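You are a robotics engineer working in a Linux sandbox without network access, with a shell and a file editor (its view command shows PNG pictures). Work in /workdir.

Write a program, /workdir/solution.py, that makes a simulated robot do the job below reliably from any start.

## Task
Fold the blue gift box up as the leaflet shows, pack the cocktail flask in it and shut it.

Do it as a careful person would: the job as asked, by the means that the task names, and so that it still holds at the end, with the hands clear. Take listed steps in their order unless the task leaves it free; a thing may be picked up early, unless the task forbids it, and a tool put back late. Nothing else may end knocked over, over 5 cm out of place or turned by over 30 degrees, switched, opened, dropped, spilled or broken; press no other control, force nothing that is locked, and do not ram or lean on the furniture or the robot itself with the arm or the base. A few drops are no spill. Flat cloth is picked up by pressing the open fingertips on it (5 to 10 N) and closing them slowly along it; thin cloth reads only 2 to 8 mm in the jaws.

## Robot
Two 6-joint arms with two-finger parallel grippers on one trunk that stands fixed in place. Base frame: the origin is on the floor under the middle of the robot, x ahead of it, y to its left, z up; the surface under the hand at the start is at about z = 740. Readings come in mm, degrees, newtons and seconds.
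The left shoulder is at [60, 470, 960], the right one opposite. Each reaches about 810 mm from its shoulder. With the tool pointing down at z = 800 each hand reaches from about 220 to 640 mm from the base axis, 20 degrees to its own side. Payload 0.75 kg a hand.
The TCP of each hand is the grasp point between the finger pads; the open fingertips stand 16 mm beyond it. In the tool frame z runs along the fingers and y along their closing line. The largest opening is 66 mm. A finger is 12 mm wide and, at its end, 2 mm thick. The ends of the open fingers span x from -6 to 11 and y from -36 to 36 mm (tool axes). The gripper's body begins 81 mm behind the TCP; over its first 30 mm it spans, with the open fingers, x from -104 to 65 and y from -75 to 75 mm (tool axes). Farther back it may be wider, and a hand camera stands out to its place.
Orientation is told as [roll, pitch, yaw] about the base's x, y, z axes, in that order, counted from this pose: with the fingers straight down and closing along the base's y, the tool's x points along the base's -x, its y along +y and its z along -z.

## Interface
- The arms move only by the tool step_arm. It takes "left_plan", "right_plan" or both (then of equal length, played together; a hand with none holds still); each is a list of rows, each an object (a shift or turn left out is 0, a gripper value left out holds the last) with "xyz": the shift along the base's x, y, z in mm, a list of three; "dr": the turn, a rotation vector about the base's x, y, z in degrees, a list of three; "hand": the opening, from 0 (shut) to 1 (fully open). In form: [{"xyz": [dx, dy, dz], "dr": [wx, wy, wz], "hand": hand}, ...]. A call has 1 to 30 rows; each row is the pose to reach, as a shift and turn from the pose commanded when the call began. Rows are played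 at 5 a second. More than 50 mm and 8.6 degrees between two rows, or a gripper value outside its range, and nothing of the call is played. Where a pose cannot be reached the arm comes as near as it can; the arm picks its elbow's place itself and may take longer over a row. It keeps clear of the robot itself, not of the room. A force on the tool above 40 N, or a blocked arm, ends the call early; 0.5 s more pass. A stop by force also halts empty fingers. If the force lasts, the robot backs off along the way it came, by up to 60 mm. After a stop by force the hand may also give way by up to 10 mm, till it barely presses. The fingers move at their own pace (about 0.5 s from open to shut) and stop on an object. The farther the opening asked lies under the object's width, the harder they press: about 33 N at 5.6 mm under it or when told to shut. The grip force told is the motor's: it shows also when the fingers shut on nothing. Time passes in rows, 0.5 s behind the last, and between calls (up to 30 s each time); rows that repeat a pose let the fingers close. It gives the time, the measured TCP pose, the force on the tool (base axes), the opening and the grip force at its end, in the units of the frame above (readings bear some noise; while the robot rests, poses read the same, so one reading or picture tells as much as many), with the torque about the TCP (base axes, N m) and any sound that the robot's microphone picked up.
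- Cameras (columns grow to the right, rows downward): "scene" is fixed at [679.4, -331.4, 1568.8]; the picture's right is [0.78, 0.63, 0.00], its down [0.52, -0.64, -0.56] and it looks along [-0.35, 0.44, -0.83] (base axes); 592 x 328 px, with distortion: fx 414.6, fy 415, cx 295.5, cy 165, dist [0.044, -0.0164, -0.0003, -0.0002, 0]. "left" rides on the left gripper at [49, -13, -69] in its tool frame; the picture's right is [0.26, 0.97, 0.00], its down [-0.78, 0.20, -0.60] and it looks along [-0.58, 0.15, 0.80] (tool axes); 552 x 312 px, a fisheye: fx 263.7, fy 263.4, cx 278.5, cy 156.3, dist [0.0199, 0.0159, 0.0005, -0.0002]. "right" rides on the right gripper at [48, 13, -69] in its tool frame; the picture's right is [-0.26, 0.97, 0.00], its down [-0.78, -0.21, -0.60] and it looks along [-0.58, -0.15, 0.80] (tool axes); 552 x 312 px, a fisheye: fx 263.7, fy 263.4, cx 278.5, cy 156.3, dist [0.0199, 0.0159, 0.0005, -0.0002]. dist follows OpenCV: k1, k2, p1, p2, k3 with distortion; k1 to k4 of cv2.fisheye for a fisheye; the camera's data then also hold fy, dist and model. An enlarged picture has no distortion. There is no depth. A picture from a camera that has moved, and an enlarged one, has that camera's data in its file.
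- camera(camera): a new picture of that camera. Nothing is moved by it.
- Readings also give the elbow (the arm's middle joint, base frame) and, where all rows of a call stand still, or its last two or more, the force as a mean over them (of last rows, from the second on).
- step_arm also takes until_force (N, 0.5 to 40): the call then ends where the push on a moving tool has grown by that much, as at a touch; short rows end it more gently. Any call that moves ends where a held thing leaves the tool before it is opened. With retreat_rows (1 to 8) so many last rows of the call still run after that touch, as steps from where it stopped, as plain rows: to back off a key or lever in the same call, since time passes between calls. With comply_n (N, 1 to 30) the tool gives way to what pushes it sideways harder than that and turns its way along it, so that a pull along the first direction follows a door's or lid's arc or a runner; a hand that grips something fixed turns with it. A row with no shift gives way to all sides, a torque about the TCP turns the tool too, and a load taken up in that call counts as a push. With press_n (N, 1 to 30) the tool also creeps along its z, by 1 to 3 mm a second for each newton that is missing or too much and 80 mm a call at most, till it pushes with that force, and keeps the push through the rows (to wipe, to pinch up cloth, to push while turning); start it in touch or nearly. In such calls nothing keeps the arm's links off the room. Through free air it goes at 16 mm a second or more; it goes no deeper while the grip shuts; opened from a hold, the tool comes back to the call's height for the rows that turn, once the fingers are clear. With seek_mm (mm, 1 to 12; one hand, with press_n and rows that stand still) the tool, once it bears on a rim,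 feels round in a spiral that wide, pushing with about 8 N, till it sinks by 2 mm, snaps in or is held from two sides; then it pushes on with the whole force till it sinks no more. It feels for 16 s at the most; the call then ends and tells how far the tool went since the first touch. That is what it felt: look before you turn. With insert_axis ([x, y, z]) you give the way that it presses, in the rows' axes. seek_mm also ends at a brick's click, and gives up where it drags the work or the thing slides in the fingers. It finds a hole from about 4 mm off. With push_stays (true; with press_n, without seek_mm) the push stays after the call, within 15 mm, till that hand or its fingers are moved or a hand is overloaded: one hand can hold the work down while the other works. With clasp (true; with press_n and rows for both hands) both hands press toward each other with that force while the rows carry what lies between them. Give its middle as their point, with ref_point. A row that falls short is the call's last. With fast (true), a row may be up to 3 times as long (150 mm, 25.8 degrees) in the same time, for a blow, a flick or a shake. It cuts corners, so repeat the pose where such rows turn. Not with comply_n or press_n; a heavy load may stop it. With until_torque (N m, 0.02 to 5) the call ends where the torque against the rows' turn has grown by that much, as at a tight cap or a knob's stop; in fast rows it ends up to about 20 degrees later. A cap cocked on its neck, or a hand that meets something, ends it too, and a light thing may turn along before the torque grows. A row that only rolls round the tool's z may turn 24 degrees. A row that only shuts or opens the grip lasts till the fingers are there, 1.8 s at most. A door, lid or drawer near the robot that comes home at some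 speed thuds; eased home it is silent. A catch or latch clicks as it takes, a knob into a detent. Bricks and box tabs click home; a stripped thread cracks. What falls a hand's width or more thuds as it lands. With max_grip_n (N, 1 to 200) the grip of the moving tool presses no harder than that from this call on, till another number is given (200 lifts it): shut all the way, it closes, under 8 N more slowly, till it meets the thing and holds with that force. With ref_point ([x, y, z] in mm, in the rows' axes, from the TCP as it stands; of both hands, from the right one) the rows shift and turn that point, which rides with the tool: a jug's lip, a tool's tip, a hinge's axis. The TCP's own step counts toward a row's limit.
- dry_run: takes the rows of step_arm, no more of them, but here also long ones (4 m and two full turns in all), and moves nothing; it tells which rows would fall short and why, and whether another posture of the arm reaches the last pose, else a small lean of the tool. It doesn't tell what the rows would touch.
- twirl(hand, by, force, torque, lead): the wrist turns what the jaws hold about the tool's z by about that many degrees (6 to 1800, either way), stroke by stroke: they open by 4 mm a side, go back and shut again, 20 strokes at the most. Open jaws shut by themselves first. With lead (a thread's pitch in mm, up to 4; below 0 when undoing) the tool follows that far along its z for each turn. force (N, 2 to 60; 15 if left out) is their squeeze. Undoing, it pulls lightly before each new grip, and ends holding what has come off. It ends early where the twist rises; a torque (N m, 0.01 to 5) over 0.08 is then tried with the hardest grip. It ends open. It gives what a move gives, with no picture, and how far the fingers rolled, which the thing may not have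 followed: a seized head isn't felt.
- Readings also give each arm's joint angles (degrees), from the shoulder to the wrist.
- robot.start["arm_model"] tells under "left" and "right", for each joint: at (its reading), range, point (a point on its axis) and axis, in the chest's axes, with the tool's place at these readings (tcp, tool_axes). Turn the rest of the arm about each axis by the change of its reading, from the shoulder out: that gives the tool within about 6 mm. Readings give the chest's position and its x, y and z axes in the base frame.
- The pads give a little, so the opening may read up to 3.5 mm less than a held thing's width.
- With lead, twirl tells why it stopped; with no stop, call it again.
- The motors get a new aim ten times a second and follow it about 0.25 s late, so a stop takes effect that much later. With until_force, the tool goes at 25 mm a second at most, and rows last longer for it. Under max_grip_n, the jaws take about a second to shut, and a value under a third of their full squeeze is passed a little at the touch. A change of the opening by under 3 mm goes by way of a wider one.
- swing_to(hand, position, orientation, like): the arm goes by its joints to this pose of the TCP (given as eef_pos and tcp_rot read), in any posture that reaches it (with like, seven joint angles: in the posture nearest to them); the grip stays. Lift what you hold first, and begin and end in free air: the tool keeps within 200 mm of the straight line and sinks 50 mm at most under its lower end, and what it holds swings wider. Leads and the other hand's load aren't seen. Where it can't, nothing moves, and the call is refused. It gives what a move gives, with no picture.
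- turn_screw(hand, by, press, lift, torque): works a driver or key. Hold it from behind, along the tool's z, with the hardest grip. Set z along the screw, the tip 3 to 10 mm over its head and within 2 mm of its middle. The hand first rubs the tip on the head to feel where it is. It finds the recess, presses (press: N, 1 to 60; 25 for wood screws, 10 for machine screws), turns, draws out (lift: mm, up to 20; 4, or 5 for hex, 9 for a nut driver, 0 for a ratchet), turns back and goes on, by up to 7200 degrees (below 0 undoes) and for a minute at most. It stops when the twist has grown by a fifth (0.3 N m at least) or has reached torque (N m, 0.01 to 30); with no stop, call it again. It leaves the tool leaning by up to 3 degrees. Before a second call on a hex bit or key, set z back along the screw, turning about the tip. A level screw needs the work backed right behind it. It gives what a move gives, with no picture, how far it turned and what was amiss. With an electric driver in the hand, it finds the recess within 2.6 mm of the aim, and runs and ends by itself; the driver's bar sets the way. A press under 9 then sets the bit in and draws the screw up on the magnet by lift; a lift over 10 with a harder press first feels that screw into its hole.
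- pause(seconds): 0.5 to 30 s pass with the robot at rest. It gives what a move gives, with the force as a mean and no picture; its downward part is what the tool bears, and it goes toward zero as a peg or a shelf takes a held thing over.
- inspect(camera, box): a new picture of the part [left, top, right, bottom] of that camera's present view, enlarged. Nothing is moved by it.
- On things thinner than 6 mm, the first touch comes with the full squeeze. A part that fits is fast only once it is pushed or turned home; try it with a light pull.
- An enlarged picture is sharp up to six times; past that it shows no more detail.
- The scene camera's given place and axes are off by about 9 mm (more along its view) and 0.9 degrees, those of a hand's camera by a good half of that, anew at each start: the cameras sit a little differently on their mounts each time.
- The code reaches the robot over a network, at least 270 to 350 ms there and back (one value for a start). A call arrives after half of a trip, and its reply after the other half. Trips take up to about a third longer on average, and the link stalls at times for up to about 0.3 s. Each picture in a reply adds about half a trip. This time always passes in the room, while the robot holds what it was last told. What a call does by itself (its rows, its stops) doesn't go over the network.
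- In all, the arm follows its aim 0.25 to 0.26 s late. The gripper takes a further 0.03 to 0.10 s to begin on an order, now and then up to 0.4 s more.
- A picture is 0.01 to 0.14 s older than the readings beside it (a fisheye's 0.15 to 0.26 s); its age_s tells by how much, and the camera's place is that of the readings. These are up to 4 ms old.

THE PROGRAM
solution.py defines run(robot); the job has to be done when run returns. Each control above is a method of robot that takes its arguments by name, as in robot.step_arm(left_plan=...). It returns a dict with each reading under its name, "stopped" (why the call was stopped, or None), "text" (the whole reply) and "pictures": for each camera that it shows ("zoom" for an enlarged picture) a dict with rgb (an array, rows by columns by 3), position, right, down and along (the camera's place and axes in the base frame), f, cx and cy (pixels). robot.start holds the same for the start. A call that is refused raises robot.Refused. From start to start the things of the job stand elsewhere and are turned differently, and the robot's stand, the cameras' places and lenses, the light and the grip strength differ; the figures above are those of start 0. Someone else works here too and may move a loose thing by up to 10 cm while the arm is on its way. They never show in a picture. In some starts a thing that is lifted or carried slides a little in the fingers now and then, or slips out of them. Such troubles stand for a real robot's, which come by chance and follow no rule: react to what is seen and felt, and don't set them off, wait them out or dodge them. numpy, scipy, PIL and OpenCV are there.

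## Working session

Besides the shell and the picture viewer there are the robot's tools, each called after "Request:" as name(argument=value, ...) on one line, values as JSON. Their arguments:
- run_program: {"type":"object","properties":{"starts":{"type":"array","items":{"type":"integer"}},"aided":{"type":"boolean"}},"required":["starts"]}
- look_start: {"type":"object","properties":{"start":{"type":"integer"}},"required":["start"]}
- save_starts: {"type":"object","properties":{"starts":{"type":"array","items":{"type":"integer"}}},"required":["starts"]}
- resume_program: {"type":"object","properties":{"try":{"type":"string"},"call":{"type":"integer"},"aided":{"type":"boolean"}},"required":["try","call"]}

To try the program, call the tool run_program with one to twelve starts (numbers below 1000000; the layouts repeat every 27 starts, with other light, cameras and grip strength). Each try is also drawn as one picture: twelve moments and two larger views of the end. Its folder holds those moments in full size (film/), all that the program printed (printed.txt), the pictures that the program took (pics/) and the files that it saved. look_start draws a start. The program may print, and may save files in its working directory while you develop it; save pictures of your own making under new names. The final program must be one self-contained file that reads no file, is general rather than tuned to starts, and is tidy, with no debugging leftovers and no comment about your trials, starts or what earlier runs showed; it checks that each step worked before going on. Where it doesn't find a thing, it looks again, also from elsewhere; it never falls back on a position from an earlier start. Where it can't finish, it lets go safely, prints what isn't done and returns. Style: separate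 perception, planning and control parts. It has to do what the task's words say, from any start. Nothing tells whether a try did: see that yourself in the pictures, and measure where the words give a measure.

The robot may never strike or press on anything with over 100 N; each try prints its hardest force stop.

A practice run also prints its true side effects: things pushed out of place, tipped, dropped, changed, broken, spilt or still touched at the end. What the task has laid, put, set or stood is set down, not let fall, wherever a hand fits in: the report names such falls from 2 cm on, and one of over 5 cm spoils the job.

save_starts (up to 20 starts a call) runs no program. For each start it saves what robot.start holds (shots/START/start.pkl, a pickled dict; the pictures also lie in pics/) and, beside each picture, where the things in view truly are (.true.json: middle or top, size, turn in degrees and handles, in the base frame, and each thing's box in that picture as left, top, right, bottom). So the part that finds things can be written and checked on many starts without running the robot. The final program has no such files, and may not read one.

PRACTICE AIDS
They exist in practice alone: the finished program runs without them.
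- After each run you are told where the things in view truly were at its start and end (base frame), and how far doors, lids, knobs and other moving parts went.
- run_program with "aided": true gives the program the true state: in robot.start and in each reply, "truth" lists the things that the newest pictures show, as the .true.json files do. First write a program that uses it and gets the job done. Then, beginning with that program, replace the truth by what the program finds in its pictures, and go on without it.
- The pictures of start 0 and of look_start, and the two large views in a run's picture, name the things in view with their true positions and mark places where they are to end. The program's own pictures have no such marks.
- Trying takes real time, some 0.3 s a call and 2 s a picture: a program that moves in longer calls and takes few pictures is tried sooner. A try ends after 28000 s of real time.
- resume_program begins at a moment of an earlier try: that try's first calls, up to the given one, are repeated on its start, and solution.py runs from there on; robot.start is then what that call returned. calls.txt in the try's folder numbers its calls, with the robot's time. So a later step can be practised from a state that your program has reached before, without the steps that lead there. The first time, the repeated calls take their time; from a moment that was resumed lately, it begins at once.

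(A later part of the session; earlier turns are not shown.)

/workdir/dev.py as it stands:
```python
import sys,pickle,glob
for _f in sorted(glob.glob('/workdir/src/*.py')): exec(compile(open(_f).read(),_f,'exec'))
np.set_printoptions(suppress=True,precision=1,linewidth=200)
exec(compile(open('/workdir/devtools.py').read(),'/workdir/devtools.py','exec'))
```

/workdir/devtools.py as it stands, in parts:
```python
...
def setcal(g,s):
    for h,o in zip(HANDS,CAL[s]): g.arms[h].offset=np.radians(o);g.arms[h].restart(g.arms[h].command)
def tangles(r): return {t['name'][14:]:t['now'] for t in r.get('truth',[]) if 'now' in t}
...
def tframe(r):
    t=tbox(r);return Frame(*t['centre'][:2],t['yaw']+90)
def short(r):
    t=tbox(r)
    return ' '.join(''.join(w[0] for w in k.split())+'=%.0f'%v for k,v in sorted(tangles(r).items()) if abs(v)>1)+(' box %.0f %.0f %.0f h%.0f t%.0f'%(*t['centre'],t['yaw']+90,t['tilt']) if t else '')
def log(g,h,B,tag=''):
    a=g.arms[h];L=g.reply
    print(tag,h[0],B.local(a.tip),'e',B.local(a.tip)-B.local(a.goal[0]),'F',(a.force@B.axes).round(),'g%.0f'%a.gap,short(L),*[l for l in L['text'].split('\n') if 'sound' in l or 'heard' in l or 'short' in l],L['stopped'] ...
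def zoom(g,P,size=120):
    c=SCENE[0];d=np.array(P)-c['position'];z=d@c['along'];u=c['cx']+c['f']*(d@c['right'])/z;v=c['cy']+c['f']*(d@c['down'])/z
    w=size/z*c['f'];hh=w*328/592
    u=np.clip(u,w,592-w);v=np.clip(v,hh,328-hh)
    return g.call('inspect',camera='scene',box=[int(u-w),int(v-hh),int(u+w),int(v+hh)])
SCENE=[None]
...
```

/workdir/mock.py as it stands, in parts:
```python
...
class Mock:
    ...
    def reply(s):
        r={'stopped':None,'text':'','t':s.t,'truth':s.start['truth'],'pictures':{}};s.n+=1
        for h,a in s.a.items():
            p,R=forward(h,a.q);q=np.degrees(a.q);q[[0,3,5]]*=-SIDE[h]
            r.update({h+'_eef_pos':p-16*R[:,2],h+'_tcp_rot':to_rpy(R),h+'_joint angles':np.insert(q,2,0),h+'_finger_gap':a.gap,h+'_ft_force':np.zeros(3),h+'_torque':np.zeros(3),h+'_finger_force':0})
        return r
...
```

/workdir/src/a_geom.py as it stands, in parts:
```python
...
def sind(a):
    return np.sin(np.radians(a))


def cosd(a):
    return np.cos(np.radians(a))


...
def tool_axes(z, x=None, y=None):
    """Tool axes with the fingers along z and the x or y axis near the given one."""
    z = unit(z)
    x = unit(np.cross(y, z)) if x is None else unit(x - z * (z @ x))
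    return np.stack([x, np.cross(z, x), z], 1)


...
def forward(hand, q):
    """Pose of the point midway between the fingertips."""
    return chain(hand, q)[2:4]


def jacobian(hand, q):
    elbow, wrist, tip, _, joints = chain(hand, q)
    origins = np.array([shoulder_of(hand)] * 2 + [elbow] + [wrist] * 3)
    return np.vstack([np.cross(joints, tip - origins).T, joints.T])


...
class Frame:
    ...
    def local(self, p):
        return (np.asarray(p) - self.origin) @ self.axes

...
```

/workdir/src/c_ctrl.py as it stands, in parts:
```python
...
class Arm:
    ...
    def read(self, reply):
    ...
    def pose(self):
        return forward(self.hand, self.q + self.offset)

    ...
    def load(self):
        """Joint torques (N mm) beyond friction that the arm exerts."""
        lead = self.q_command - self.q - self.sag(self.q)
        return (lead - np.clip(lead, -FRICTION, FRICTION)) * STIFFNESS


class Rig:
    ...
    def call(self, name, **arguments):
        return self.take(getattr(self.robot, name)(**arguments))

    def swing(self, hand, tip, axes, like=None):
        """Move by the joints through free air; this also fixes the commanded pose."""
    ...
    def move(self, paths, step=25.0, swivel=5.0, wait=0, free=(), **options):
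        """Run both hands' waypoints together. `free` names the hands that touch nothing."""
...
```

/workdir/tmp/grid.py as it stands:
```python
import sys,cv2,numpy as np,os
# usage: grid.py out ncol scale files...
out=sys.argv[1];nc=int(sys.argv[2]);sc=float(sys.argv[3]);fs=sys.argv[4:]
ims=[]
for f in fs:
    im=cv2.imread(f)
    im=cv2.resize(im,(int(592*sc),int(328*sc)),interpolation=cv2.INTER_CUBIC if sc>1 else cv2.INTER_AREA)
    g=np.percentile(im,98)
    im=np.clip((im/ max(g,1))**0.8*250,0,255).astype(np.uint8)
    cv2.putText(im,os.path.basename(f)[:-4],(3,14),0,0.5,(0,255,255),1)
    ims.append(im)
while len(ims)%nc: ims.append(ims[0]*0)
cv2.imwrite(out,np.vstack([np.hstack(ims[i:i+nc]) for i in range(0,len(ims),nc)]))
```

Request:
run_program(starts=[25], aided=true)

```text
start 25: the program ran to its end; ended at 56 s after 23 calls; force stops 0; side effects: w box is still touched; picture: runs/017_start25/film.png
truly, at the start (base frame, mm): blue gift box middle [365.0, 58.0, 741.0], turned -31.0 degrees; cocktail flask middle [637.0, 93.0, 752.0], turned -133.0 degrees; blue gift box inside top [367.0, 61.0, 743.0], turned -31.0 degrees; blue gift box left lid wing middle [363.0, 238.0, 741.0], turned to 0.0 degrees (shut 90.0, open 0.0); blue gift box lid middle [444.0, 188.0, 741.0], turned to -0.0 degrees (shut 90.0, open 0.0); blue gift box tuck flap middle [482.0, 249.0, 741.0], turned to -0.0 degrees (shut 90.0, open 0.0); blue gift box left back ear middle [313.0, 178.0, 741.0], turned to 0.0 degrees (shut 90.0, open 0.0); blue gift box back wall middle [405.0, 124.0, 741.0], turned to -0.0 degrees (shut 90.0, open 0.0); blue gift box right front ear middle [417.0, -62.0, 741.0], turned to -0.0 degrees (shut 90.0, open 0.0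); blue gift box front wall middle [325.0, -8.0, 741.0], turned to 0.0 degrees (shut 90.0, open 0.0); leaflet middle [544.0, 420.0, 873.0], turned -36.0 degrees; blue gift box right lid wing middle [526.0, 139.0, 741.0], turned to 0.0 degrees (shut 90.0, open 0.0); blue gift box left outer wall middle [268.0, 117.0, 741.0], turned to -0.0 degrees (shut 90.0, open 0.0); blue gift box left wall top middle [243.0, 132.0, 741.0], turned to -0.0 degrees (shut 90.0, open 0.0); blue gift box right outer wall middle [463.0, -1.0, 741.0], turned to -0.0 degrees (shut 90.0, open 0.0); blue gift box right back ear middle [496.0, 67.0, 741.0], turned to 0.0 degrees (shut 90.0, open 0.0)
truly, at the end (base frame, mm): blue gift box middle [375.0, 67.0, 741.0], turned -31.0 degrees; cocktail flask middle [637.0, 93.0, 752.0], turned -133.0 degrees; blue gift box inside top [378.0, 71.0, 743.0], turned -31.0 degrees; blue gift box right front ear middle [428.0, -53.0, 742.0], turned to 0.0 degrees (shut 90.0, open 0.0); blue gift box back wall middle [415.0, 133.0, 742.0], turned to 0.1 degrees (shut 90.0, open 0.0); blue gift box left outer wall middle [278.0, 126.0, 742.0], turned to 0.3 degrees (shut 90.0, open 0.0); blue gift box left back ear middle [323.0, 187.0, 742.0], turned to 0.1 degrees (shut 90.0, open 0.0); blue gift box front wall middle [336.0, 1.0, 742.0], turned to 0.0 degrees (shut 90.0, open 0.0); blue gift box left wall top middle [253.0, 141.0, 742.0], turned to -0.0 degrees (shut 90.0, open 0.0); blue gift box right outer wall middle [473.0, 8.0, 742.0], turned to 0.3 degrees (shut 90.0, open 0.0); blue gift box left front ear middle [245.0, 58.0, 742.0], turned to 0.4 degrees (shut 90.0, open 0.0); blue gift box right wall top middle [498.0, -7.0, 742.0], turned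 to -0.0 degrees (shut 90.0, open 0.0); blue gift box left inner wall middle [229.0, 156.0, 742.0], turned to -0.0 degrees (shut 90.0, open 0.0); blue gift box lid middle [454.0, 197.0, 742.0], turned to -0.1 degrees (shut 90.0, open 0.0); blue gift box left lid wing middle [373.0, 248.0, 742.0], turned to 0.1 degrees (shut 90.0, open 0.0); blue gift box right inner wall middle [522.0, -21.0, 742.0], turned to -0.0 degrees (shut 90.0, open 0.0)
truly, parts that move: blue gift box left lid wing turns from 90 (shut) to 0 (open) degrees: 0 at the start, 0 to 0.1 on the way, 0.1 at the end; blue gift box lid turns from 90 (shut) to 0 (open) degrees: -0 at the start, -0.1 to -0 on the way, -0.1 at the end; blue gift box tuck flap turns from 90 (shut) to 0 (open) degrees: -0 at the start, -0 to -0 on the way, -0 at the end; blue gift box left back ear turns from 90 (shut) to 0 (open) degrees: 0 at the start, 0 to 0.1 on the way, 0.1 at the end; blue gift box back wall turns from 90 (shut) to 0 (open) degrees: -0 at the start, -0 to 0.1 on the way, 0.1 at the end; blue gift box right front ear turns from 90 (shut) to 0 (open) degrees: -0 at the start, -0 to -0 on the way, 0 at the end; blue gift box front wall turns from 90 (shut) to 0 (open) degrees: 0 at the start, -1.2 to 0.2 on the way, 0 at the end; blue gift box right lid wing turns from 90 (shut) to 0 (open) degrees: 0 at the start, 0 to 0 on the way, 0 at the end
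 [-101.4   68.7    3. ] [-36.8  68.3   6.8] F [ 7. 11. 34.] g64.7 0.1 fw=-1 box 365 58 742 h59 t0
 [-98.8  69.3   3.4] [-56.3  68.9   5.2] F [-8. -4. 16.] g42.5 3.0  box 366 60 742 h59 t0
 [-56.8  71.2   3.4] [-56.6  71.2   3.3] F [-2. -2. 15.] g0.2 0.0  box 368 68 742 h59 t0
r [-91.3 -70.6   1. ] [-91.3 -70.6   1. ] F [-7. -0.  4.] g0.0 16.5  box 368 68 742 h59 t0
 [35.6 43.1  8.9] [44.4 43.2  5.4] F [ 8.  8. 24.] g9.5 0.1  box 377 71 741 h59 t0
r [-89.8 -69.8   1.6] [-89.8 -69.8   1.6] F [-4. -0.  3.] g0.0 16.6  box 377 71 741 h59 t0
 [-81.2 -67.9  15.7] [-81.2 -67.9  15.7] F [-6.  2.  4.] g0.0 16.8  box 375 68 741 h59 t0
 [-92.  -70.2   3.5] [-92.  -70.2   3.5] F [ 1. -0.  3.] g0.0 16.9  box 375 68 741 h59 t0
 [-72.2 -69.6  21.5] [-72.2 -69.6  21.5] F [ 2.  0. -6.] g0.0 17.0  box 375 68 741 h59 t0
 [-92.1 -69.4   3.5] [-92.1 -69.4   3.5] F [ 1. -0.  2.] g0.0 16.8  box 375 68 741 h59 t0
 [-62.3 -70.1  29.4] [-62.3 -70.1  29.4] F [-2.  0. -3.] g0.0 17.0  box 375 68 741 h59 t0
 [-93.3 -70.2   3.7] [-93.3 -70.2   3.7] F [-1.  0.  2.] g0.0 16.6  box 375 68 741 h59 t0
 [-54.4 -70.3  34.2] [-54.4 -70.3  34.2] F [-8.  1.  3.] g0.0 16.0  box 375 68 741 h59 t0
 [-91.6 -69.8   3.4] [-91.6 -69.8   3.4] F [ 6. -2. -3.] g0.0 16.7  box 375 68 741 h59 t0
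 [-42.5 -70.2  34.6] [-42.5 -70.2  34.6] F [-8.  2.  2.] g0.0 16.6  box 375 68 741 h59 t0
 [-92.1 -69.4   3.6] [-92.1 -69.4   3.6] F [ 7. -1. -6.] g0.0 16.6  box 375 68 741 h59 t0
 [-31.8 -68.7  28.9] [-31.8 -68.7  28.9] F [-10.   1.   3.] g0.0 17.3  box 375 68 741 h59 t0
 [-91.3 -69.5   3.5] [-91.3 -69.5   3.5] F [ 7. -1. -8.] g0.0 16.9  box 375 68 741 h59 t0
 [-25.6 -69.9  21.2] [-25.6 -69.9  21.2] F [-9.  1.  3.] g0.0 17.6  box 375 68 741 h59 t0
 [-91.1 -69.8   3.4] [-91.1 -69.8   3.4] F [ 6. -1. -8.] g0.0 17.1  box 375 67 741 h59 t0
 [-92.2 -71.7   4.8] [-92.2 -71.7   4.8] F [ 4.  0. -5.] g0.0 16.6  box 375 67 741 h59 t0
```

```bash
cd /workdir && ls runs/009_start25 runs/007_start25; cat > tmp/kp.py <<'EOF'
exec(open('/workdir/dev.py').read())
np.set_printoptions(precision=2)
D=pickle.load(open(sys.argv[1],'rb'))
rows=[]
for d in D:
    h=d['h'];J=jacobian(h,d['q']);ax=forward(h,d['q'])[1]
    J[:3]+=np.cross(J[3:].T,-16*ax[:,2]).T;J[:3]/=1000
    rows.append((h,J,d['qc']-d['q']-Arm(h).sag(d['q']),d['F'],d['T']))
def model(x,mode):
    r=[]
    for h,J,dl,F,T in rows:
        tau=np.exp(x[:6])*(dl+np.radians(x[8:14] if h=='left' else x[14:20]))
        w=np.exp(x[6]);lam=np.exp(x[7])
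        if mode==0:
            Jw=J*vec(1,1,1,w,w,w)[:,None];f=-np.linalg.solve(Jw@Jw.T+lam**2*np.eye(6),Jw@tau)*vec(1,1,1,w,w,w)
        elif mode==1:
            f=-np.linalg.solve(J[:3]@J[:3].T+lam**2*np.eye(3),J[:3]@tau);f=np.r_[f,T]
        r.append(np.r_[f[:3]-F,(f[3:]-T)*10])
    return np.r_[np.concatenate(r),x[8:]*3]
for mode in(0,1):
    x0=np.r_[np.log([50,265,227,10,37,10,.1,.02]),np.zeros(12)]
    r=least_squares(model,x0,args=(mode,));print(mode,np.exp(r.x[:8]),r.x[8:],r.fun[:-12].reshape(-1,6).std(0))
print(np.array([np.r_[r[3],r[4]] for r in rows]).std(0))
for r in rows[4:24]: print(r[0][0],np.degrees(r[2]),r[3],r[4])
EOF
python3 tmp/kp.py runs/015_start25/log.pkl
```

```text
runs/007_start25:
calls.txt
film
film.png
pics
printed.txt
solution.py

runs/009_start25:
calls.txt
film
film.png
id.pkl
pics
printed.txt
solution.pyTraceback (most recent call last):
  File "/workdir/tmp/kp.py", line 22, in <module>
    r=least_squares(model,x0,args=(mode,));print(mode,np.exp(r.x[:8]),r.x[8:],r.fun[:-12].reshape(-1,6).std(0))
    return func(*args, **kwargs)
    result = trf(vector_fun.fun, vector_fun.jac, x0, f0, J0, lb, ub, ftol, xtol,
                 gtol, max_nfev, x_scale, loss_function, tr_solver,
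                 tr_options.copy(), verbose, callback=callback_wrapped)
    return trf_no_bounds(
        fun, jac, x0, f0, J0, ftol, xtol, gtol, max_nfev, x_scale,
        loss_function, tr_solver, tr_options, verbose, callback=callback)
    f_new = fun(x_new)
    self._update_fun()
    ~~~~~~~~~~~~~~~~^^
    self.f = self.fun_wrapped(xp_copy(self.x))
             ~~~~~~~~~~~~~~~~^^^^^^^^^^^^^^^^^
    return np.atleast_1d(self.fun(x))
                         ~~~~~~~~^^^
    return self.f(x, *self.args, **self.kwargs)
           ~~~~~~^^^^^^^^^^^^^^^^^^^^^^^^^^^^^^
  File "/workdir/tmp/kp.py", line 15, in model
    Jw=J*vec(1,1,1,w,w,w)[:,None];f=-np.linalg.solve(Jw@Jw.T+lam**2*np.eye(6),Jw@tau)*vec(1,1,1,w,w,w)
                                     ~~~~~~~~~~~~~~~^^^^^^^^^^^^^^^^^^^^^^^^^^^^^^^^^
    r = gufunc(a, b, signature=signature)
    raise LinAlgError("Singular matrix")
numpy.linalg.LinAlgError: Singular matrix
```

```bash
cd /workdir && sed -i 's/r=least_squares(model,x0,args=(mode,))/r=least_squares(model,x0,args=(mode,),bounds=(x0-3,x0+3))/' tmp/kp.py; python3 tmp/kp.py runs/015_start25/log.pkl
```

```text
0 [ 89.85 215.15 260.43 172.9  156.44 155.28   0.     0.01] [-0.36 -0.14  0.02 -0.24 -0.73 -0.43  0.02 -0.71  0.19  0.03 -0.93 -0.06] [2.19 3.18 2.33 1.11 1.17 0.96]
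1 [ 96.7  214.34 275.98 200.86 131.24  14.83   0.02   0.  ] [ 0.07 -0.02 -0.12  0.05 -0.05  0.    0.02 -0.71  0.3   0.02 -1.29  0.  ] [2.19 3.22 2.4  0.   0.   0.  ]
[ 4.4   8.82 11.12  0.15  0.13  0.09]
l [-0.09  2.41  0.05  0.59 -0.75  0.09] [-7.8  9.3 26.7] [-0.14  0.39 -0.25]
r [-0.13  0.88  0.05 -0.12 -0.02  0.22] [-0.6 -0.6  2.7] [-0.2   0.02  0.02]
l [-0.08  2.39  0.08  0.69 -0.7  -0.  ] [-8.1  9.9 27.2] [-0.14  0.4  -0.13]
r [ 0.21  0.63 -0.69 -0.23 -0.88  0.42] [ -7.1 -12.2   4.1] [-0.27  0.21  0.02]
l [-0.07  2.39  0.13  0.72 -0.65  0.02] [-7.   9.1 24.6] [-0.16  0.33 -0.13]
r [ 0.1   0.81 -0.16 -0.04 -0.08  0.3 ] [-5.8 -8.7  1.1] [ 0.17 -0.01 -0.01]
l [-0.07  2.37  0.17  0.71 -0.66  0.02] [-6.4  9.4 24.7] [-0.15  0.35 -0.11]
r [-0.17  0.9   0.24  0.08 -0.18 -0.03] [0.8 1.3 3.7] [-0.18  0.1  -0.02]
l [-0.21  2.32  0.22  0.88 -0.58 -0.03] [-5.8  7.6 24. ] [-0.19  0.3  -0.19]
r [ 0.62  0.42 -1.08  0.   -0.78  0.71] [ -7.  -14.    3.8] [-0.29  0.18  0.05]
l [-0.2   2.3   0.25  0.9  -0.52 -0.02] [-5.9  6.6 23.5] [-0.13  0.26 -0.07]
r [ 0.04  0.86 -0.43  0.22  0.46 -0.15] [-5.2 -8.7  2. ] [ 0.23 -0.03  0.01]
l [-0.19  2.3   0.27  0.9  -0.48 -0.01] [-5.5  7.  22.3] [-0.18  0.27 -0.08]
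r [-0.1   0.93  0.16  0.24  0.02 -0.12] [-0.1  0.7  3.8] [-0.2   0.05  0.02]
l [-0.31  2.29  0.33  0.93 -0.47  0.02] [-4.6  6.4 23.7] [-0.14  0.24 -0.08]
r [ 0.5   0.41 -0.43 -0.08 -0.83  0.56] [-3.2 -5.6  2.4] [-0.19  0.16  0.02]
l [-0.31  2.28  0.35  0.93 -0.47  0.02] [-5.   7.7 22.4] [-0.15  0.25 -0.03]
r [ 0.21  0.97 -0.51 -0.17  0.42  0.11] [-5.  -8.6  1.8] [ 0.18 -0.07 -0.04]
l [-0.3   2.27  0.36  0.93 -0.46  0.03] [-5.5  7.2 23.2] [-0.12  0.27 -0.04]
r [-0.18  0.82  0.14 -0.44  0.25  0.37] [-0.6 -1.7  3. ] [0.02 0.08 0.  ]
```

```bash
cd /workdir && cat > solution.py <<'EOF'
exec(open('/workdir/dev.py').read())
def run(robot):
    g=Rig(robot);setcal(g,25);B=tframe(robot.start);SCENE[0]=robot.start['pictures']['scene'];L,R='left','right'
    RL=tool_axes(B.dir(-.5,-.4,-1),x=vec(-1,0,0));a=12
    RR=tool_axes(B.dir(sind(a),0,-cosd(a)),x=B.dir(0,1,0));u=RR[:,1]*np.sign(RR[:,1]@B.dir(1,0,0))
    def W(x,z,gp=60,**k): return Way(B(x,-30,z)+u*gp/2,RR,**k)
    def lg(t=''):
        A=g.arms[R];v=A.pose[1][:,1];v=v*np.sign(v@u)
        print(t,B.local(A.tip-v*A.gap/2),(A.force@B.axes).round(),'g%.1f'%A.gap,g.reply['right_finger_force'],short(g.reply))
    g.swing(L,B(35,-25,90),RL);g.swing(R,W(-112,90).tip,RR)
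    g.move({L:Way(B(35,-25,15),gap=0),R:W(-112,15,gap=60)},free=HANDS)
    g.move({L:Way(B(35,-25,3),push=[0,0,-15])},step=3);log(g,L,B)
    for N in(3,5,8):
        B=tframe(g.reply)
        g.move({R:[W(-112,30,gap=60),W(-112,10)]},free=HANDS)
        g.move({R:[W(-110,.5,push=[0,0,-3]),W(-102,.5,push=[0,0,-3])]},step=3);lg('edge')
        g.move({R:W(-102,.5,push=[0,0,-1],gap=0)},wait=5,max_grip_n=N);lg('shut')
        for ts in((10,20),(30,45),(55,65)):
            g.move({R:[W(-51.5-50*cosd(t),.5+50*sind(t),g.arms[R].gap) for t in ts]},step=5);lg(t if 0 else ts[1])
            if g.arms[R].gap<20:break
        if tangles(g.reply).get('front wall',0)>20: break
    g.move({R:W(-100,45,66,gap=66)},step=10);lg('off')
    g.move({R:[W(-115,60,66),W(-115,60,0,gap=0),W(-115,10,0),W(-90,10,0)]},step=20);lg('low')
    for x,z in((-54,34),(-42,34),(-32,28),(-25,20)):
        g.move({R:W(x,z,0)},step=8);lg()
        g.move({R:W(-80,20,0)},step=15);lg()
    g.call('pause',seconds=10);lg()
    zoom(g,B(-50,0,20),170)
EOF
python3 mock.py 25 | tail -2
```

```text
 [-80.1 -30.   19.9] [0. 0. 0.] g0.0 0  box 365 58 741 h59 t0
MOCK done: 28 calls 62 s
```

Request:
run_program(starts=[25], aided=true)

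```text
start 25: the program ran to its end; ended at 69 s after 31 calls; force stops 1, the hardest at 40 N; side effects: w box is still touched; picture: runs/018_start25/film.png
truly, at the start (base frame, mm): blue gift box middle [365.0, 58.0, 741.0], turned -31.0 degrees; cocktail flask middle [637.0, 93.0, 752.0], turned -133.0 degrees; blue gift box inside top [367.0, 61.0, 743.0], turned -31.0 degrees; blue gift box left lid wing middle [363.0, 238.0, 741.0], turned to 0.0 degrees (shut 90.0, open 0.0); blue gift box lid middle [444.0, 188.0, 741.0], turned to -0.0 degrees (shut 90.0, open 0.0); blue gift box tuck flap middle [482.0, 249.0, 741.0], turned to -0.0 degrees (shut 90.0, open 0.0); blue gift box left back ear middle [313.0, 178.0, 741.0], turned to 0.0 degrees (shut 90.0, open 0.0); blue gift box back wall middle [405.0, 124.0, 741.0], turned to -0.0 degrees (shut 90.0, open 0.0); blue gift box right front ear middle [417.0, -62.0, 741.0], turned to -0.0 degrees (shut 90.0, open 0.0); blue gift box front wall middle [325.0, -8.0, 741.0], turned to 0.0 degrees (shut 90.0, open 0.0); leaflet middle [544.0, 420.0, 873.0], turned -36.0 degrees; blue gift box right lid wing middle [526.0, 139.0, 741.0], turned to 0.0 degrees (shut 90.0, open 0.0); blue gift box left outer wall middle [268.0, 117.0, 741.0], turned to -0.0 degrees (shut 90.0, open 0.0); blue gift box left wall top middle [243.0, 132.0, 741.0], turned to -0.0 degrees (shut 90.0, open 0.0); blue gift box right outer wall middle [463.0, -1.0, 741.0], turned to -0.0 degrees (shut 90.0, open 0.0); blue gift box right back ear middle [496.0, 67.0, 741.0], turned to 0.0 degrees (shut 90.0, open 0.0)
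truly, at the end (base frame, mm): blue gift box middle [370.0, 60.0, 742.0], turned -31.0 degrees; cocktail flask middle [637.0, 93.0, 752.0], turned -133.0 degrees; blue gift box inside top [372.0, 63.0, 743.0], turned -31.0 degrees; blue gift box back wall middle [409.0, 126.0, 742.0], turned to 0.1 degrees (shut 90.0, open 0.0); blue gift box front wall middle [331.0, -6.0, 742.0], turned to 0.1 degrees (shut 90.0, open 0.0); blue gift box right front ear middle [423.0, -60.0, 742.0], turned to 0.1 degrees (shut 90.0, open 0.0); blue gift box right back ear middle [501.0, 70.0, 742.0], turned to 0.2 degrees (shut 90.0, open 0.0); blue gift box right outer wall middle [468.0, 2.0, 742.0], turned to 0.1 degrees (shut 90.0, open 0.0); blue gift box lid middle [448.0, 191.0, 742.0], turned to -0.1 degrees (shut 90.0, open 0.0); blue gift box right wall top middle [493.0, -13.0, 742.0], turned to -0.0 degrees (shut 90.0, open 0.0); blue gift box left back ear middle [316.0, 180.0, 742.0], turned to 0.0 degrees (shut 90.0, open 0.0); blue gift box left outer wall middle [272.0, 118.0, 742.0], turned to 0.4 degrees (shut 90.0, open 0.0); blue gift box right lid wing middle [530.0, 143.0, 742.0], turned to 0.0 degrees (shut 90.0, open 0.0); blue gift box left front ear middle [239.0, 50.0, 742.0], turned to 0.1 degrees (shut 90.0, open 0.0); blue gift box right inner wall middle [517.0, -27.0, 742.0], turned to -0.0 degrees (shut 90.0, open 0.0); blue gift box left lid wing middle [366.0, 240.0, 742.0], turned to -0.0 degrees (shut 90.0, open 0.0)
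truly, parts that move: blue gift box left lid wing turns from 90 (shut) to 0 (open) degrees: 0 at the start, 0 to 0 on the way, -0 at the end; blue gift box lid turns from 90 (shut) to 0 (open) degrees: -0 at the start, -0.1 to -0 on the way, -0.1 at the end; blue gift box tuck flap turns from 90 (shut) to 0 (open) degrees: -0 at the start, -0 to -0 on the way, -0 at the end; blue gift box left back ear turns from 90 (shut) to 0 (open) degrees: 0 at the start, 0 to 0 on the way, 0 at the end; blue gift box back wall turns from 90 (shut) to 0 (open) degrees: -0 at the start, -0 to 0.1 on the way, 0.1 at the end; blue gift box right front ear turns from 90 (shut) to 0 (open) degrees: -0 at the start, -0 to 0.1 on the way, 0.1 at the end; blue gift box front wall turns from 90 (shut) to 0 (open) degrees: 0 at the start, 0 to 0.2 on the way, 0.1 at the end; blue gift box right lid wing turns from 90 (shut) to 0 (open) degrees: 0 at the start, 0 to 0 on the way, 0 at the end
 l [ 34.4 -22.2   2.9] e [-0.6  2.8 -0.1] F [ 4. 11. 24.] g0  box 365 57 741 h59 t0 
edge [-107.4  -30.1    0.4] [-17.   1.  12.] g61.4 3.6  box 366 57 741 h59 t0
shut [-99.  -30.5   0.6] [-6.  0.  8.] g50.4 2.4  box 366 57 741 h59 t0
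20 [-84.8 -30.1  20. ] [-0. -0. -6.] g24.6 0.2  box 366 57 741 h59 t0
45 [-75.1 -30.3  34.9] [-7.  0.  1.] g0.0 18.0  box 366 57 741 h59 t0
edge [-107.5  -29.9    0.5] [-18.   1.  15.] g61.4 3.7  box 366 57 741 h59 t0
shut [-99.3 -30.2   0.5] [-11.   0.   9.] g49.6 5.3  box 366 57 741 h59 t0
20 [-88.6 -29.8  18.4] [ 1. -0. -5.] g30.6 0.1  box 366 57 741 h59 t0
45 [-72.4 -29.9  34.7] [-7.  0. -0.] g0.0 18.5  box 366 56 741 h59 t0
edge [-107.   -29.7    0.5] [-17.   0.  12.] g61.2 2.7  box 366 56 741 h59 t0
shut [-98.7 -29.9   0.4] [-9.  1. 11.] g47.8 4.5  box 366 56 741 h59 t0
20 [-89.3 -31.2  18.2] [ 1.  1. -6.] g28.6 0.1  box 367 56 741 h59 t0
45 [-74.5 -31.   33.8] [-6.  1. -1.] g0.0 8.8  box 367 56 741 h59 t0
off [-99.6 -30.7  44.1] [ 1. -0. -6.] g65.8 0.1  box 367 56 741 h59 t0
low [-103.9  -29.7    6.9] [-3.  0.  2.] g29.8 0.0  box 367 56 741 h59 t0
 [-53.5 -30.5  34.6] [-10.  -1.   2.] g0.0 0.0  box 367 56 741 h59 t0
 [-79.7 -30.2  17.8] [11. -2. -6.] g0.0 0.1  box 367 56 741 h59 t0
 [-41.2 -30.4  34.3] [-10.   0.   2.] g0.0 0.0  box 367 56 741 h59 t0
 [-80.2 -29.8  18.3] [11. -0. -5.] g0.0 0.0  box 367 56 741 h59 t0
 [-31.1 -30.5  28.5] [-12.  -0.   2.] g0.0 0.1  box 367 56 741 h59 t0
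 [-80.7 -29.5  17.8] [12.  0. -5.] g0.0 0.0  box 367 56 741 h59 t0
 [-31.4 -36.5  22.3] [ 7. -1.  2.] g0.0 0.1  box 370 60 742 h59 t0
 [-75.3 -27.9  29.3] [11. -0. -4.] g0.0 0.2  box 370 60 742 h59 t0
 [-75.7 -27.4  30.9] [ 7. -1. -4.] g0.0 0.1  box 370 60 742 h59 t0
```

```bash
cd /workdir
cat > solution.py <<'EOF'
exec(open('/workdir/dev.py').read())
def run(robot):
    g=Rig(robot);setcal(g,25);B=tframe(robot.start);SCENE[0]=robot.start['pictures']['scene'];L,R='left','right'
    RL=tool_axes(B.dir(-.5,-.5,-1),x=vec(-1,0,0));a=58;Y=-65
    RR=tool_axes(B.dir(sind(a),0,-cosd(a)),x=B.dir(0,-1,0));u=RR[:,1]*np.sign(RR[:,1]@B.dir(1,0,0))
    def W(x,z,gp=60,**k): return Way(B(x,Y,z)+u*gp/2,RR,**k)
    def lg(t=''):
        A=g.arms[R];v=A.pose[1][:,1];v=v*np.sign(v@u)
        print(t,B.local(A.tip-v*A.gap/2),(A.force@B.axes).round(),'g%.1f'%A.gap,g.reply['right_finger_force'],short(g.reply),g.reply['stopped'] or '')
    g.swing(L,B(35,Y+5,90),RL);g.swing(R,W(-112,90).tip,RR)
    g.move({L:Way(B(35,Y+5,15),gap=0),R:W(-112,15,gap=60)},free=HANDS)
    g.move({L:Way(B(35,Y+5,3),push=[0,0,-18])},step=3);log(g,L,B)
    for pz in(3,8):
        B=tframe(g.reply)
        g.move({R:[W(-112,30,gap=60),W(-112,10)]},free=HANDS)
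        g.move({R:[W(-110,1.5,push=[0,0,-pz])]},step=3);lg('down')
        for x in(-102,-97,-92,-85):
            g.move({R:W(x,1.5,push=[0,0,-pz])},step=3);lg(x)
        g.call('camera',camera='right');zoom(g,B(-95,Y,5),60)
        g.move({R:W(-85,15)},step=5);lg('up')
        if tangles(g.reply).get('front wall',0)>8: break
    else: return
    g.move({R:W(-85,15,0,gap=0)},wait=3)
    for x,z in((-70,25),(-54,34),(-42,34),(-32,28),(-25,20)):
        g.move({R:W(x,z,0)},step=8);lg()
        g.move({R:W(-90,5,0)},step=15);lg()
    g.call('pause',seconds=10);lg()
    zoom(g,B(-50,0,20),170)
EOF
python3 mock.py 25 | tail -2
```

```text
up [-85.1 -65.   14.9] [0. 0. 0.] g60.0 0  box 365 58 741 h59 t0 
MOCK done: 22 calls 27 s
```

Request:
run_program(starts=[25], aided=true)

```text
start 25: the program ran to its end; ended at 34 s after 22 calls; force stops 2, the hardest at 43 N; side effects: none; picture: runs/019_start25/film.png
truly, at the start (base frame, mm): blue gift box middle [365.0, 58.0, 741.0], turned -31.0 degrees; cocktail flask middle [637.0, 93.0, 752.0], turned -133.0 degrees; blue gift box inside top [367.0, 61.0, 743.0], turned -31.0 degrees; blue gift box left lid wing middle [363.0, 238.0, 741.0], turned to 0.0 degrees (shut 90.0, open 0.0); blue gift box lid middle [444.0, 188.0, 741.0], turned to -0.0 degrees (shut 90.0, open 0.0); blue gift box tuck flap middle [482.0, 249.0, 741.0], turned to -0.0 degrees (shut 90.0, open 0.0); blue gift box left back ear middle [313.0, 178.0, 741.0], turned to 0.0 degrees (shut 90.0, open 0.0); blue gift box back wall middle [405.0, 124.0, 741.0], turned to -0.0 degrees (shut 90.0, open 0.0); blue gift box right front ear middle [417.0, -62.0, 741.0], turned to -0.0 degrees (shut 90.0, open 0.0); blue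 gift box front wall middle [325.0, -8.0, 741.0], turned to 0.0 degrees (shut 90.0, open 0.0); leaflet middle [544.0, 420.0, 873.0], turned -36.0 degrees; blue gift box right lid wing middle [526.0, 139.0, 741.0], turned to 0.0 degrees (shut 90.0, open 0.0); blue gift box left outer wall middle [268.0, 117.0, 741.0], turned to -0.0 degrees (shut 90.0, open 0.0); blue gift box left wall top middle [243.0, 132.0, 741.0], turned to -0.0 degrees (shut 90.0, open 0.0); blue gift box right outer wall middle [463.0, -1.0, 741.0], turned to -0.0 degrees (shut 90.0, open 0.0); blue gift box right back ear middle [496.0, 67.0, 741.0], turned to 0.0 degrees (shut 90.0, open 0.0)
truly, at the end (base frame, mm): blue gift box middle [378.0, 75.0, 742.0], turned -29.0 degrees; cocktail flask middle [637.0, 93.0, 752.0], turned -133.0 degrees; blue gift box inside top [380.0, 78.0, 743.0], turned -29.0 degrees; blue gift box right outer wall middle [477.0, 19.0, 742.0], turned to 0.0 degrees (shut 90.0, open 0.0); blue gift box right front ear middle [434.0, -43.0, 742.0], turned to 0.0 degrees (shut 90.0, open 0.0); blue gift box right back ear middle [508.0, 88.0, 742.0], turned to 0.1 degrees (shut 90.0, open 0.0); blue gift box back wall middle [416.0, 142.0, 742.0], turned to 0.0 degrees (shut 90.0, open 0.0); blue gift box front wall middle [340.0, 8.0, 742.0], turned to -0.0 degrees (shut 90.0, open 0.0); blue gift box right wall top middle [502.0, 5.0, 742.0], turned to -0.0 degrees (shut 90.0, open 0.0); blue gift box right inner wall middle [527.0, -9.0, 742.0], turned to -0.0 degrees (shut 90.0, open 0.0); blue gift box right lid wing middle [536.0, 162.0, 742.0], turned to 0.0 degrees (shut 90.0, open 0.0); blue gift box lid middle [453.0, 208.0, 742.0], turned to 0.0 degrees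 (shut 90.0, open 0.0); blue gift box left outer wall middle [279.0, 131.0, 742.0], turned to 0.0 degrees (shut 90.0, open 0.0); blue gift box left back ear middle [322.0, 193.0, 742.0], turned to 0.0 degrees (shut 90.0, open 0.0); blue gift box left front ear middle [247.0, 62.0, 742.0], turned to 0.0 degrees (shut 90.0, open 0.0); blue gift box left wall top middle [253.0, 145.0, 742.0], turned to -0.0 degrees (shut 90.0, open 0.0)
truly, parts that move: blue gift box left lid wing turns from 90 (shut) to 0 (open) degrees: 0 at the start, 0 to 0 on the way, 0 at the end; blue gift box lid turns from 90 (shut) to 0 (open) degrees: -0 at the start, -0 to -0 on the way, 0 at the end; blue gift box tuck flap turns from 90 (shut) to 0 (open) degrees: -0 at the start, -0 to -0 on the way, -0 at the end; blue gift box left back ear turns from 90 (shut) to 0 (open) degrees: 0 at the start, 0 to 0 on the way, 0 at the end; blue gift box back wall turns from 90 (shut) to 0 (open) degrees: -0 at the start, -0 to 0.1 on the way, 0 at the end; blue gift box right front ear turns from 90 (shut) to 0 (open) degrees: -0 at the start, -0 to -0 on the way, 0 at the end; blue gift box front wall turns from 90 (shut) to 0 (open) degrees: 0 at the start, 0 to 0.1 on the way, -0 at the end; blue gift box right lid wing turns from 90 (shut) to 0 (open) degrees: 0 at the start, 0 to 0 on the way, 0 at the end
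 l [ 35.8 -56.5   3.2] e [0.8 3.5 0.2] F [ 3. 15. 28.] g0  box 366 57 741 h59 t0 
down [-110.9  -65.6    2.3] [-13.   1.  14.] g58.9 0.1  box 366 57 741 h59 t0 
-102 [-103.9  -66.4    2.2] [-16.   1.  15.] g58.7 0.1  box 366 57 741 h59 t0 
-97 [-99.1 -66.8   2.2] [-18.   1.  17.] g58.7 0.0  box 366 57 741 h59 t0 
-92 [-97.9 -67.    2.1] [-1.  0.  4.] g60.4 0.1  box 368 58 741 h58 t0 stopped in row 2 (right hand): the force on the tool passed its limit at 43 N (the readings are from after the stop); the commanded pose is now the measured one
-85 [-86.2 -69.6   4.1] [-12.   0.   9.] g58.3 0.0  box 374 66 741 h60 t0 
up [-81.  -64.8  22.1] [ 7. -1. -7.] g58.4 0.0  box 374 67 741 h60 t0 
down [-113.2  -65.6    2.3] [-16.   1.  22.] g58.3 0.0  box 373 66 742 h59 t0 
-102 [-108.8  -66.     2.2] [-5.  1.  8.] g61.0 0.1  box 373 66 741 h59 t0 stopped in row 3 (right hand): the force on the tool passed its limit at 40 N (the readings are from after the stop); the commanded pose is now the measured one
-97 [-102.3  -66.5    2.2] [-22.   1.  22.] g55.6 0.1  box 373 66 742 h59 t0 
-92 [-98.  -67.6   2.2] [-21.   3.  22.] g55.6 0.0  box 375 69 742 h60 t0 
-85 [-89.9 -67.7   2.4] [-21.   2.  22.] g55.4 0.0  box 378 75 742 h61 t0 
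up [-85.5 -65.5  17.3] [ 7. -2. -8.] g57.5 0.1  box 378 75 742 h61 t0
```

```bash
cd /workdir && python3 tmp/grid.py tmp/g.png 2 1.3 $(ls runs/019_start25/pics/0{0[1-9],[1-9]?}_*.png 2>/dev/null)
```

```text
(no output)
```

View /workdir/tmp/g.png

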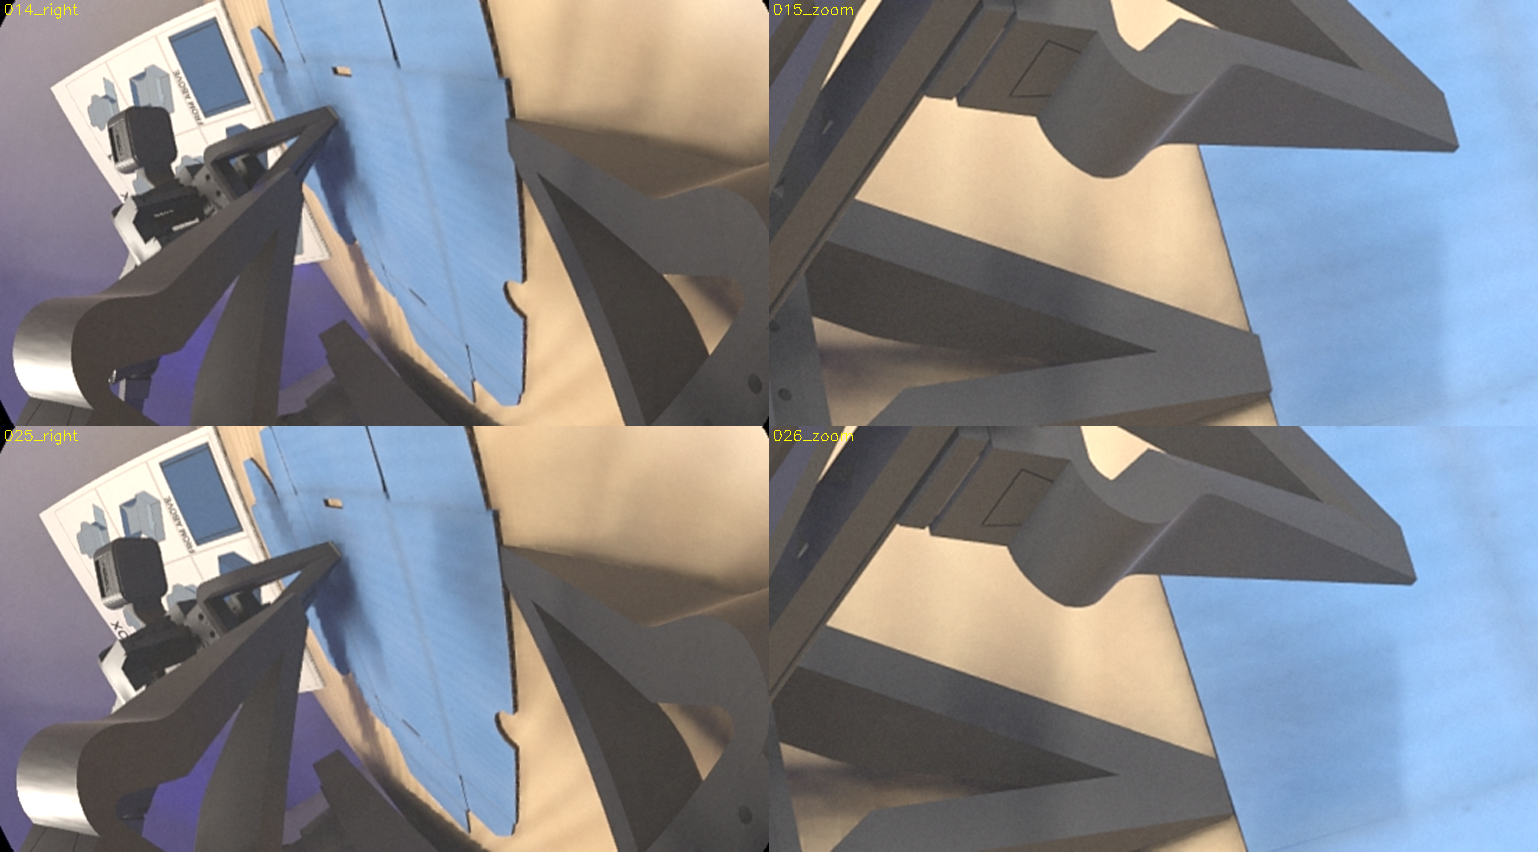

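```bash
cd /workdir
cat > solution.py <<'EOF'
exec(open('/workdir/dev.py').read())
def run(robot):
    g=Rig(robot);setcal(g,25);B=tframe(robot.start);SCENE[0]=robot.start['pictures']['scene'];L,R='left','right'
    def W(a,gp,x=-42,z=3,**k):
        RR=tool_axes(B.dir(sind(a),0,-cosd(a)),x=B.dir(0,1,0))
        o=RR[:,1]*np.sign(RR[:,1]@B.dir(1,0,0))*gp/2
        return Way(B(x,65,z)-o,RR,**k)
    def lg(t='',H=L):
        A=g.arms[H];RR=A.pose[1];o=RR[:,1]*np.sign(RR[:,1]@B.dir(1,0,0))*A.gap/2
        print(t,B.local(A.tip-o),B.local(A.tip+o) if A.gap>1 else '','F',(A.force@B.axes).round(),'g%.1f'%A.gap,g.reply[H+'_finger_force'],short(g.reply),g.reply['stopped'] or '')
    RR=tool_axes(B.dir(sind(35),0,-cosd(35)),x=B.dir(0,1,0))
    w=W(3,66,z=90);g.swing(L,w.tip,w.axes);g.swing(R,B(-112,-70,90),RR)
    P=[0,0,-16]
    for N in(6,9,6):
        B=tframe(g.reply)
        g.move({L:[W(3,66,z=25,gap=66),W(3,66,z=9)],R:[Way(B(-115,-70,25),gap=0),Way(B(-112,-70,10))]},free=HANDS)
        g.move({L:[W(3,66,z=2),W(3,66,z=2,push=P),W(3,66,z=2,push=P)],R:Way(B(-108,-70,3))},step=3);lg()
        g.move({L:W(3,58,z=2,push=P,gap=0)},step=1,wait=3,max_grip_n=N);lg()
        gp=g.arms[L].gap
        g.move({L:[W(-9,gp,push=P),W(-9,gp,push=P)],R:[Way(B(-108,-70,3)),Way(B(-88,-70,3))]},swivel=3,step=9);lg();lg('r',R)
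        if tangles(g.reply).get('front wall',0)>6: break
    g.move({L:[W(-9,66,gap=66,z=8),W(0,66,z=60),Way(B(30,50,60),tool_axes(B.dir(-.4,-.3,-1),x=B.dir(0,1,0)),gap=0),Way(B(30,50,10)),Way(B(30,50,2)),Way(B(30,50,2),push=[0,0,-12])]},swivel=8,max_grip_n=200);lg();lg('r',R)
    B=tframe(g.reply)
    for x,z in((-82,15),(-72,22),(-62,30),(-54,34),(-42,34),(-32,28),(-25,20)):
        g.move({R:Way(B(x,-70,z))},step=8);lg('',R)
        g.move({R:Way(B(-92,-70,3))},step=15);lg('',R)
    g.call('pause',seconds=10);lg('',R)
    zoom(g,B(-50,0,20),170)
EOF
python3 mock.py 25 | tail -1
```

```text
MOCK done: 31 calls 69 s
```

Request:
run_program(starts=[25], aided=true)

```text
start 25: the program crashed; ended at 2 s after 2 calls; force stops 0; side effects: none; picture: runs/020_start25/film.png
truly, at the start (base frame, mm): blue gift box middle [365.0, 58.0, 741.0], turned -31.0 degrees; cocktail flask middle [637.0, 93.0, 752.0], turned -133.0 degrees; blue gift box inside top [367.0, 61.0, 743.0], turned -31.0 degrees; blue gift box left lid wing middle [363.0, 238.0, 741.0], turned to 0.0 degrees (shut 90.0, open 0.0); blue gift box lid middle [444.0, 188.0, 741.0], turned to -0.0 degrees (shut 90.0, open 0.0); blue gift box tuck flap middle [482.0, 249.0, 741.0], turned to -0.0 degrees (shut 90.0, open 0.0); blue gift box left back ear middle [313.0, 178.0, 741.0], turned to 0.0 degrees (shut 90.0, open 0.0); blue gift box back wall middle [405.0, 124.0, 741.0], turned to -0.0 degrees (shut 90.0, open 0.0); blue gift box right front ear middle [417.0, -62.0, 741.0], turned to -0.0 degrees (shut 90.0, open 0.0); blue gift box front wall middle [325.0, -8.0, 741.0], turned to 0.0 degrees (shut 90.0, open 0.0); leaflet middle [544.0, 420.0, 873.0], turned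 -36.0 degrees; blue gift box right lid wing middle [526.0, 139.0, 741.0], turned to 0.0 degrees (shut 90.0, open 0.0); blue gift box left outer wall middle [268.0, 117.0, 741.0], turned to -0.0 degrees (shut 90.0, open 0.0); blue gift box left wall top middle [243.0, 132.0, 741.0], turned to -0.0 degrees (shut 90.0, open 0.0); blue gift box right outer wall middle [463.0, -1.0, 741.0], turned to -0.0 degrees (shut 90.0, open 0.0); blue gift box right back ear middle [496.0, 67.0, 741.0], turned to 0.0 degrees (shut 90.0, open 0.0)
truly, at the end (base frame, mm): blue gift box middle [365.0, 58.0, 741.0], turned -31.0 degrees; cocktail flask middle [637.0, 93.0, 752.0], turned -133.0 degrees; blue gift box inside top [367.0, 61.0, 743.0], turned -31.0 degrees; blue gift box left front ear middle [234.0, 49.0, 741.0], turned to -0.0 degrees (shut 90.0, open 0.0); blue gift box front wall middle [325.0, -8.0, 741.0], turned to 0.0 degrees (shut 90.0, open 0.0); blue gift box left outer wall middle [268.0, 117.0, 741.0], turned to -0.0 degrees (shut 90.0, open 0.0); blue gift box left wall top middle [243.0, 132.0, 741.0], turned to -0.0 degrees (shut 90.0, open 0.0); blue gift box left inner wall middle [219.0, 147.0, 741.0], turned to 0.0 degrees (shut 90.0, open 0.0); blue gift box left back ear middle [313.0, 178.0, 741.0], turned to 0.0 degrees (shut 90.0, open 0.0); blue gift box back wall middle [405.0, 124.0, 741.0], turned to -0.0 degrees (shut 90.0, open 0.0); blue gift box right front ear middle [417.0, -62.0, 741.0], turned to -0.0 degrees (shut 90.0, open 0.0); blue gift box right outer wall middle [463.0, -1.0, 741.0], turned to -0.0 degrees (shut 90.0, open 0.0); blue gift box right wall top middle [487.0, -16.0, 741.0], turned to -0.0 degrees (shut 90.0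, open 0.0); blue gift box right back ear middle [496.0, 67.0, 741.0], turned to 0.0 degrees (shut 90.0, open 0.0); blue gift box left lid wing middle [363.0, 238.0, 741.0], turned to 0.0 degrees (shut 90.0, open 0.0); blue gift box lid middle [444.0, 188.0, 741.0], turned to -0.0 degrees (shut 90.0, open 0.0)
truly, parts that move: blue gift box left lid wing turns from 90 (shut) to 0 (open) degrees: 0 at the start, 0 to 0 on the way, 0 at the end; blue gift box lid turns from 90 (shut) to 0 (open) degrees: -0 at the start, -0 to -0 on the way, -0 at the end; blue gift box tuck flap turns from 90 (shut) to 0 (open) degrees: -0 at the start, -0 to -0 on the way, -0 at the end; blue gift box left back ear turns from 90 (shut) to 0 (open) degrees: 0 at the start, 0 to 0 on the way, 0 at the end; blue gift box back wall turns from 90 (shut) to 0 (open) degrees: -0 at the start, -0 to -0 on the way, -0 at the end; blue gift box right front ear turns from 90 (shut) to 0 (open) degrees: -0 at the start, -0 to -0 on the way, -0 at the end; blue gift box front wall turns from 90 (shut) to 0 (open) degrees: 0 at the start, 0 to 0 on the way, 0 at the end; blue gift box right lid wing turns from 90 (shut) to 0 (open) degrees: 0 at the start, 0 to 0 on the way, 0 at the end
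Traceback (most recent call last):
  File "solution.py", line 12, in run
    w=W(3,66,z=90);g.swing(L,w.tip,w.axes);g.swing(R,B(-112,-70,90),RR)
                                           ~~~~~~~^^^^^^^^^^^^^^^^^^^^^
  File "/workdir/src/c_ctrl.py", line 123, in swing
    self.call("swing_to", hand=hand, position=(command[0] - TIP * command[1][:, 2]).tolist(),
    ~~~~~~~~~^^^^^^^^^^^^^^^^^^^^^^^^^^^^^^^^^^^^^^^^^^^^^^^^^^^^^^^^^^^^^^^^^^^^^^^^^^^^^^^^
  File "/workdir/src/c_ctrl.py", line 114, in call
    return self.take(getattr(self.robot, name)(**arguments))
                     ~~~~~~~~~~~~~~~~~~~~~~~~~^^^^^^^^^^^^^
Refused: it found no way there; nothing moved
```

```bash
cd /workdir && sed -i 's/g.swing(R,B(-112,-70,90),RR)/g.swing(R,B(-150,-110,60),RR)/; s/,-70,/,-80,/g' solution.py && python3 mock.py 25 | tail -1
```

```text
MOCK done: 31 calls 69 s
```

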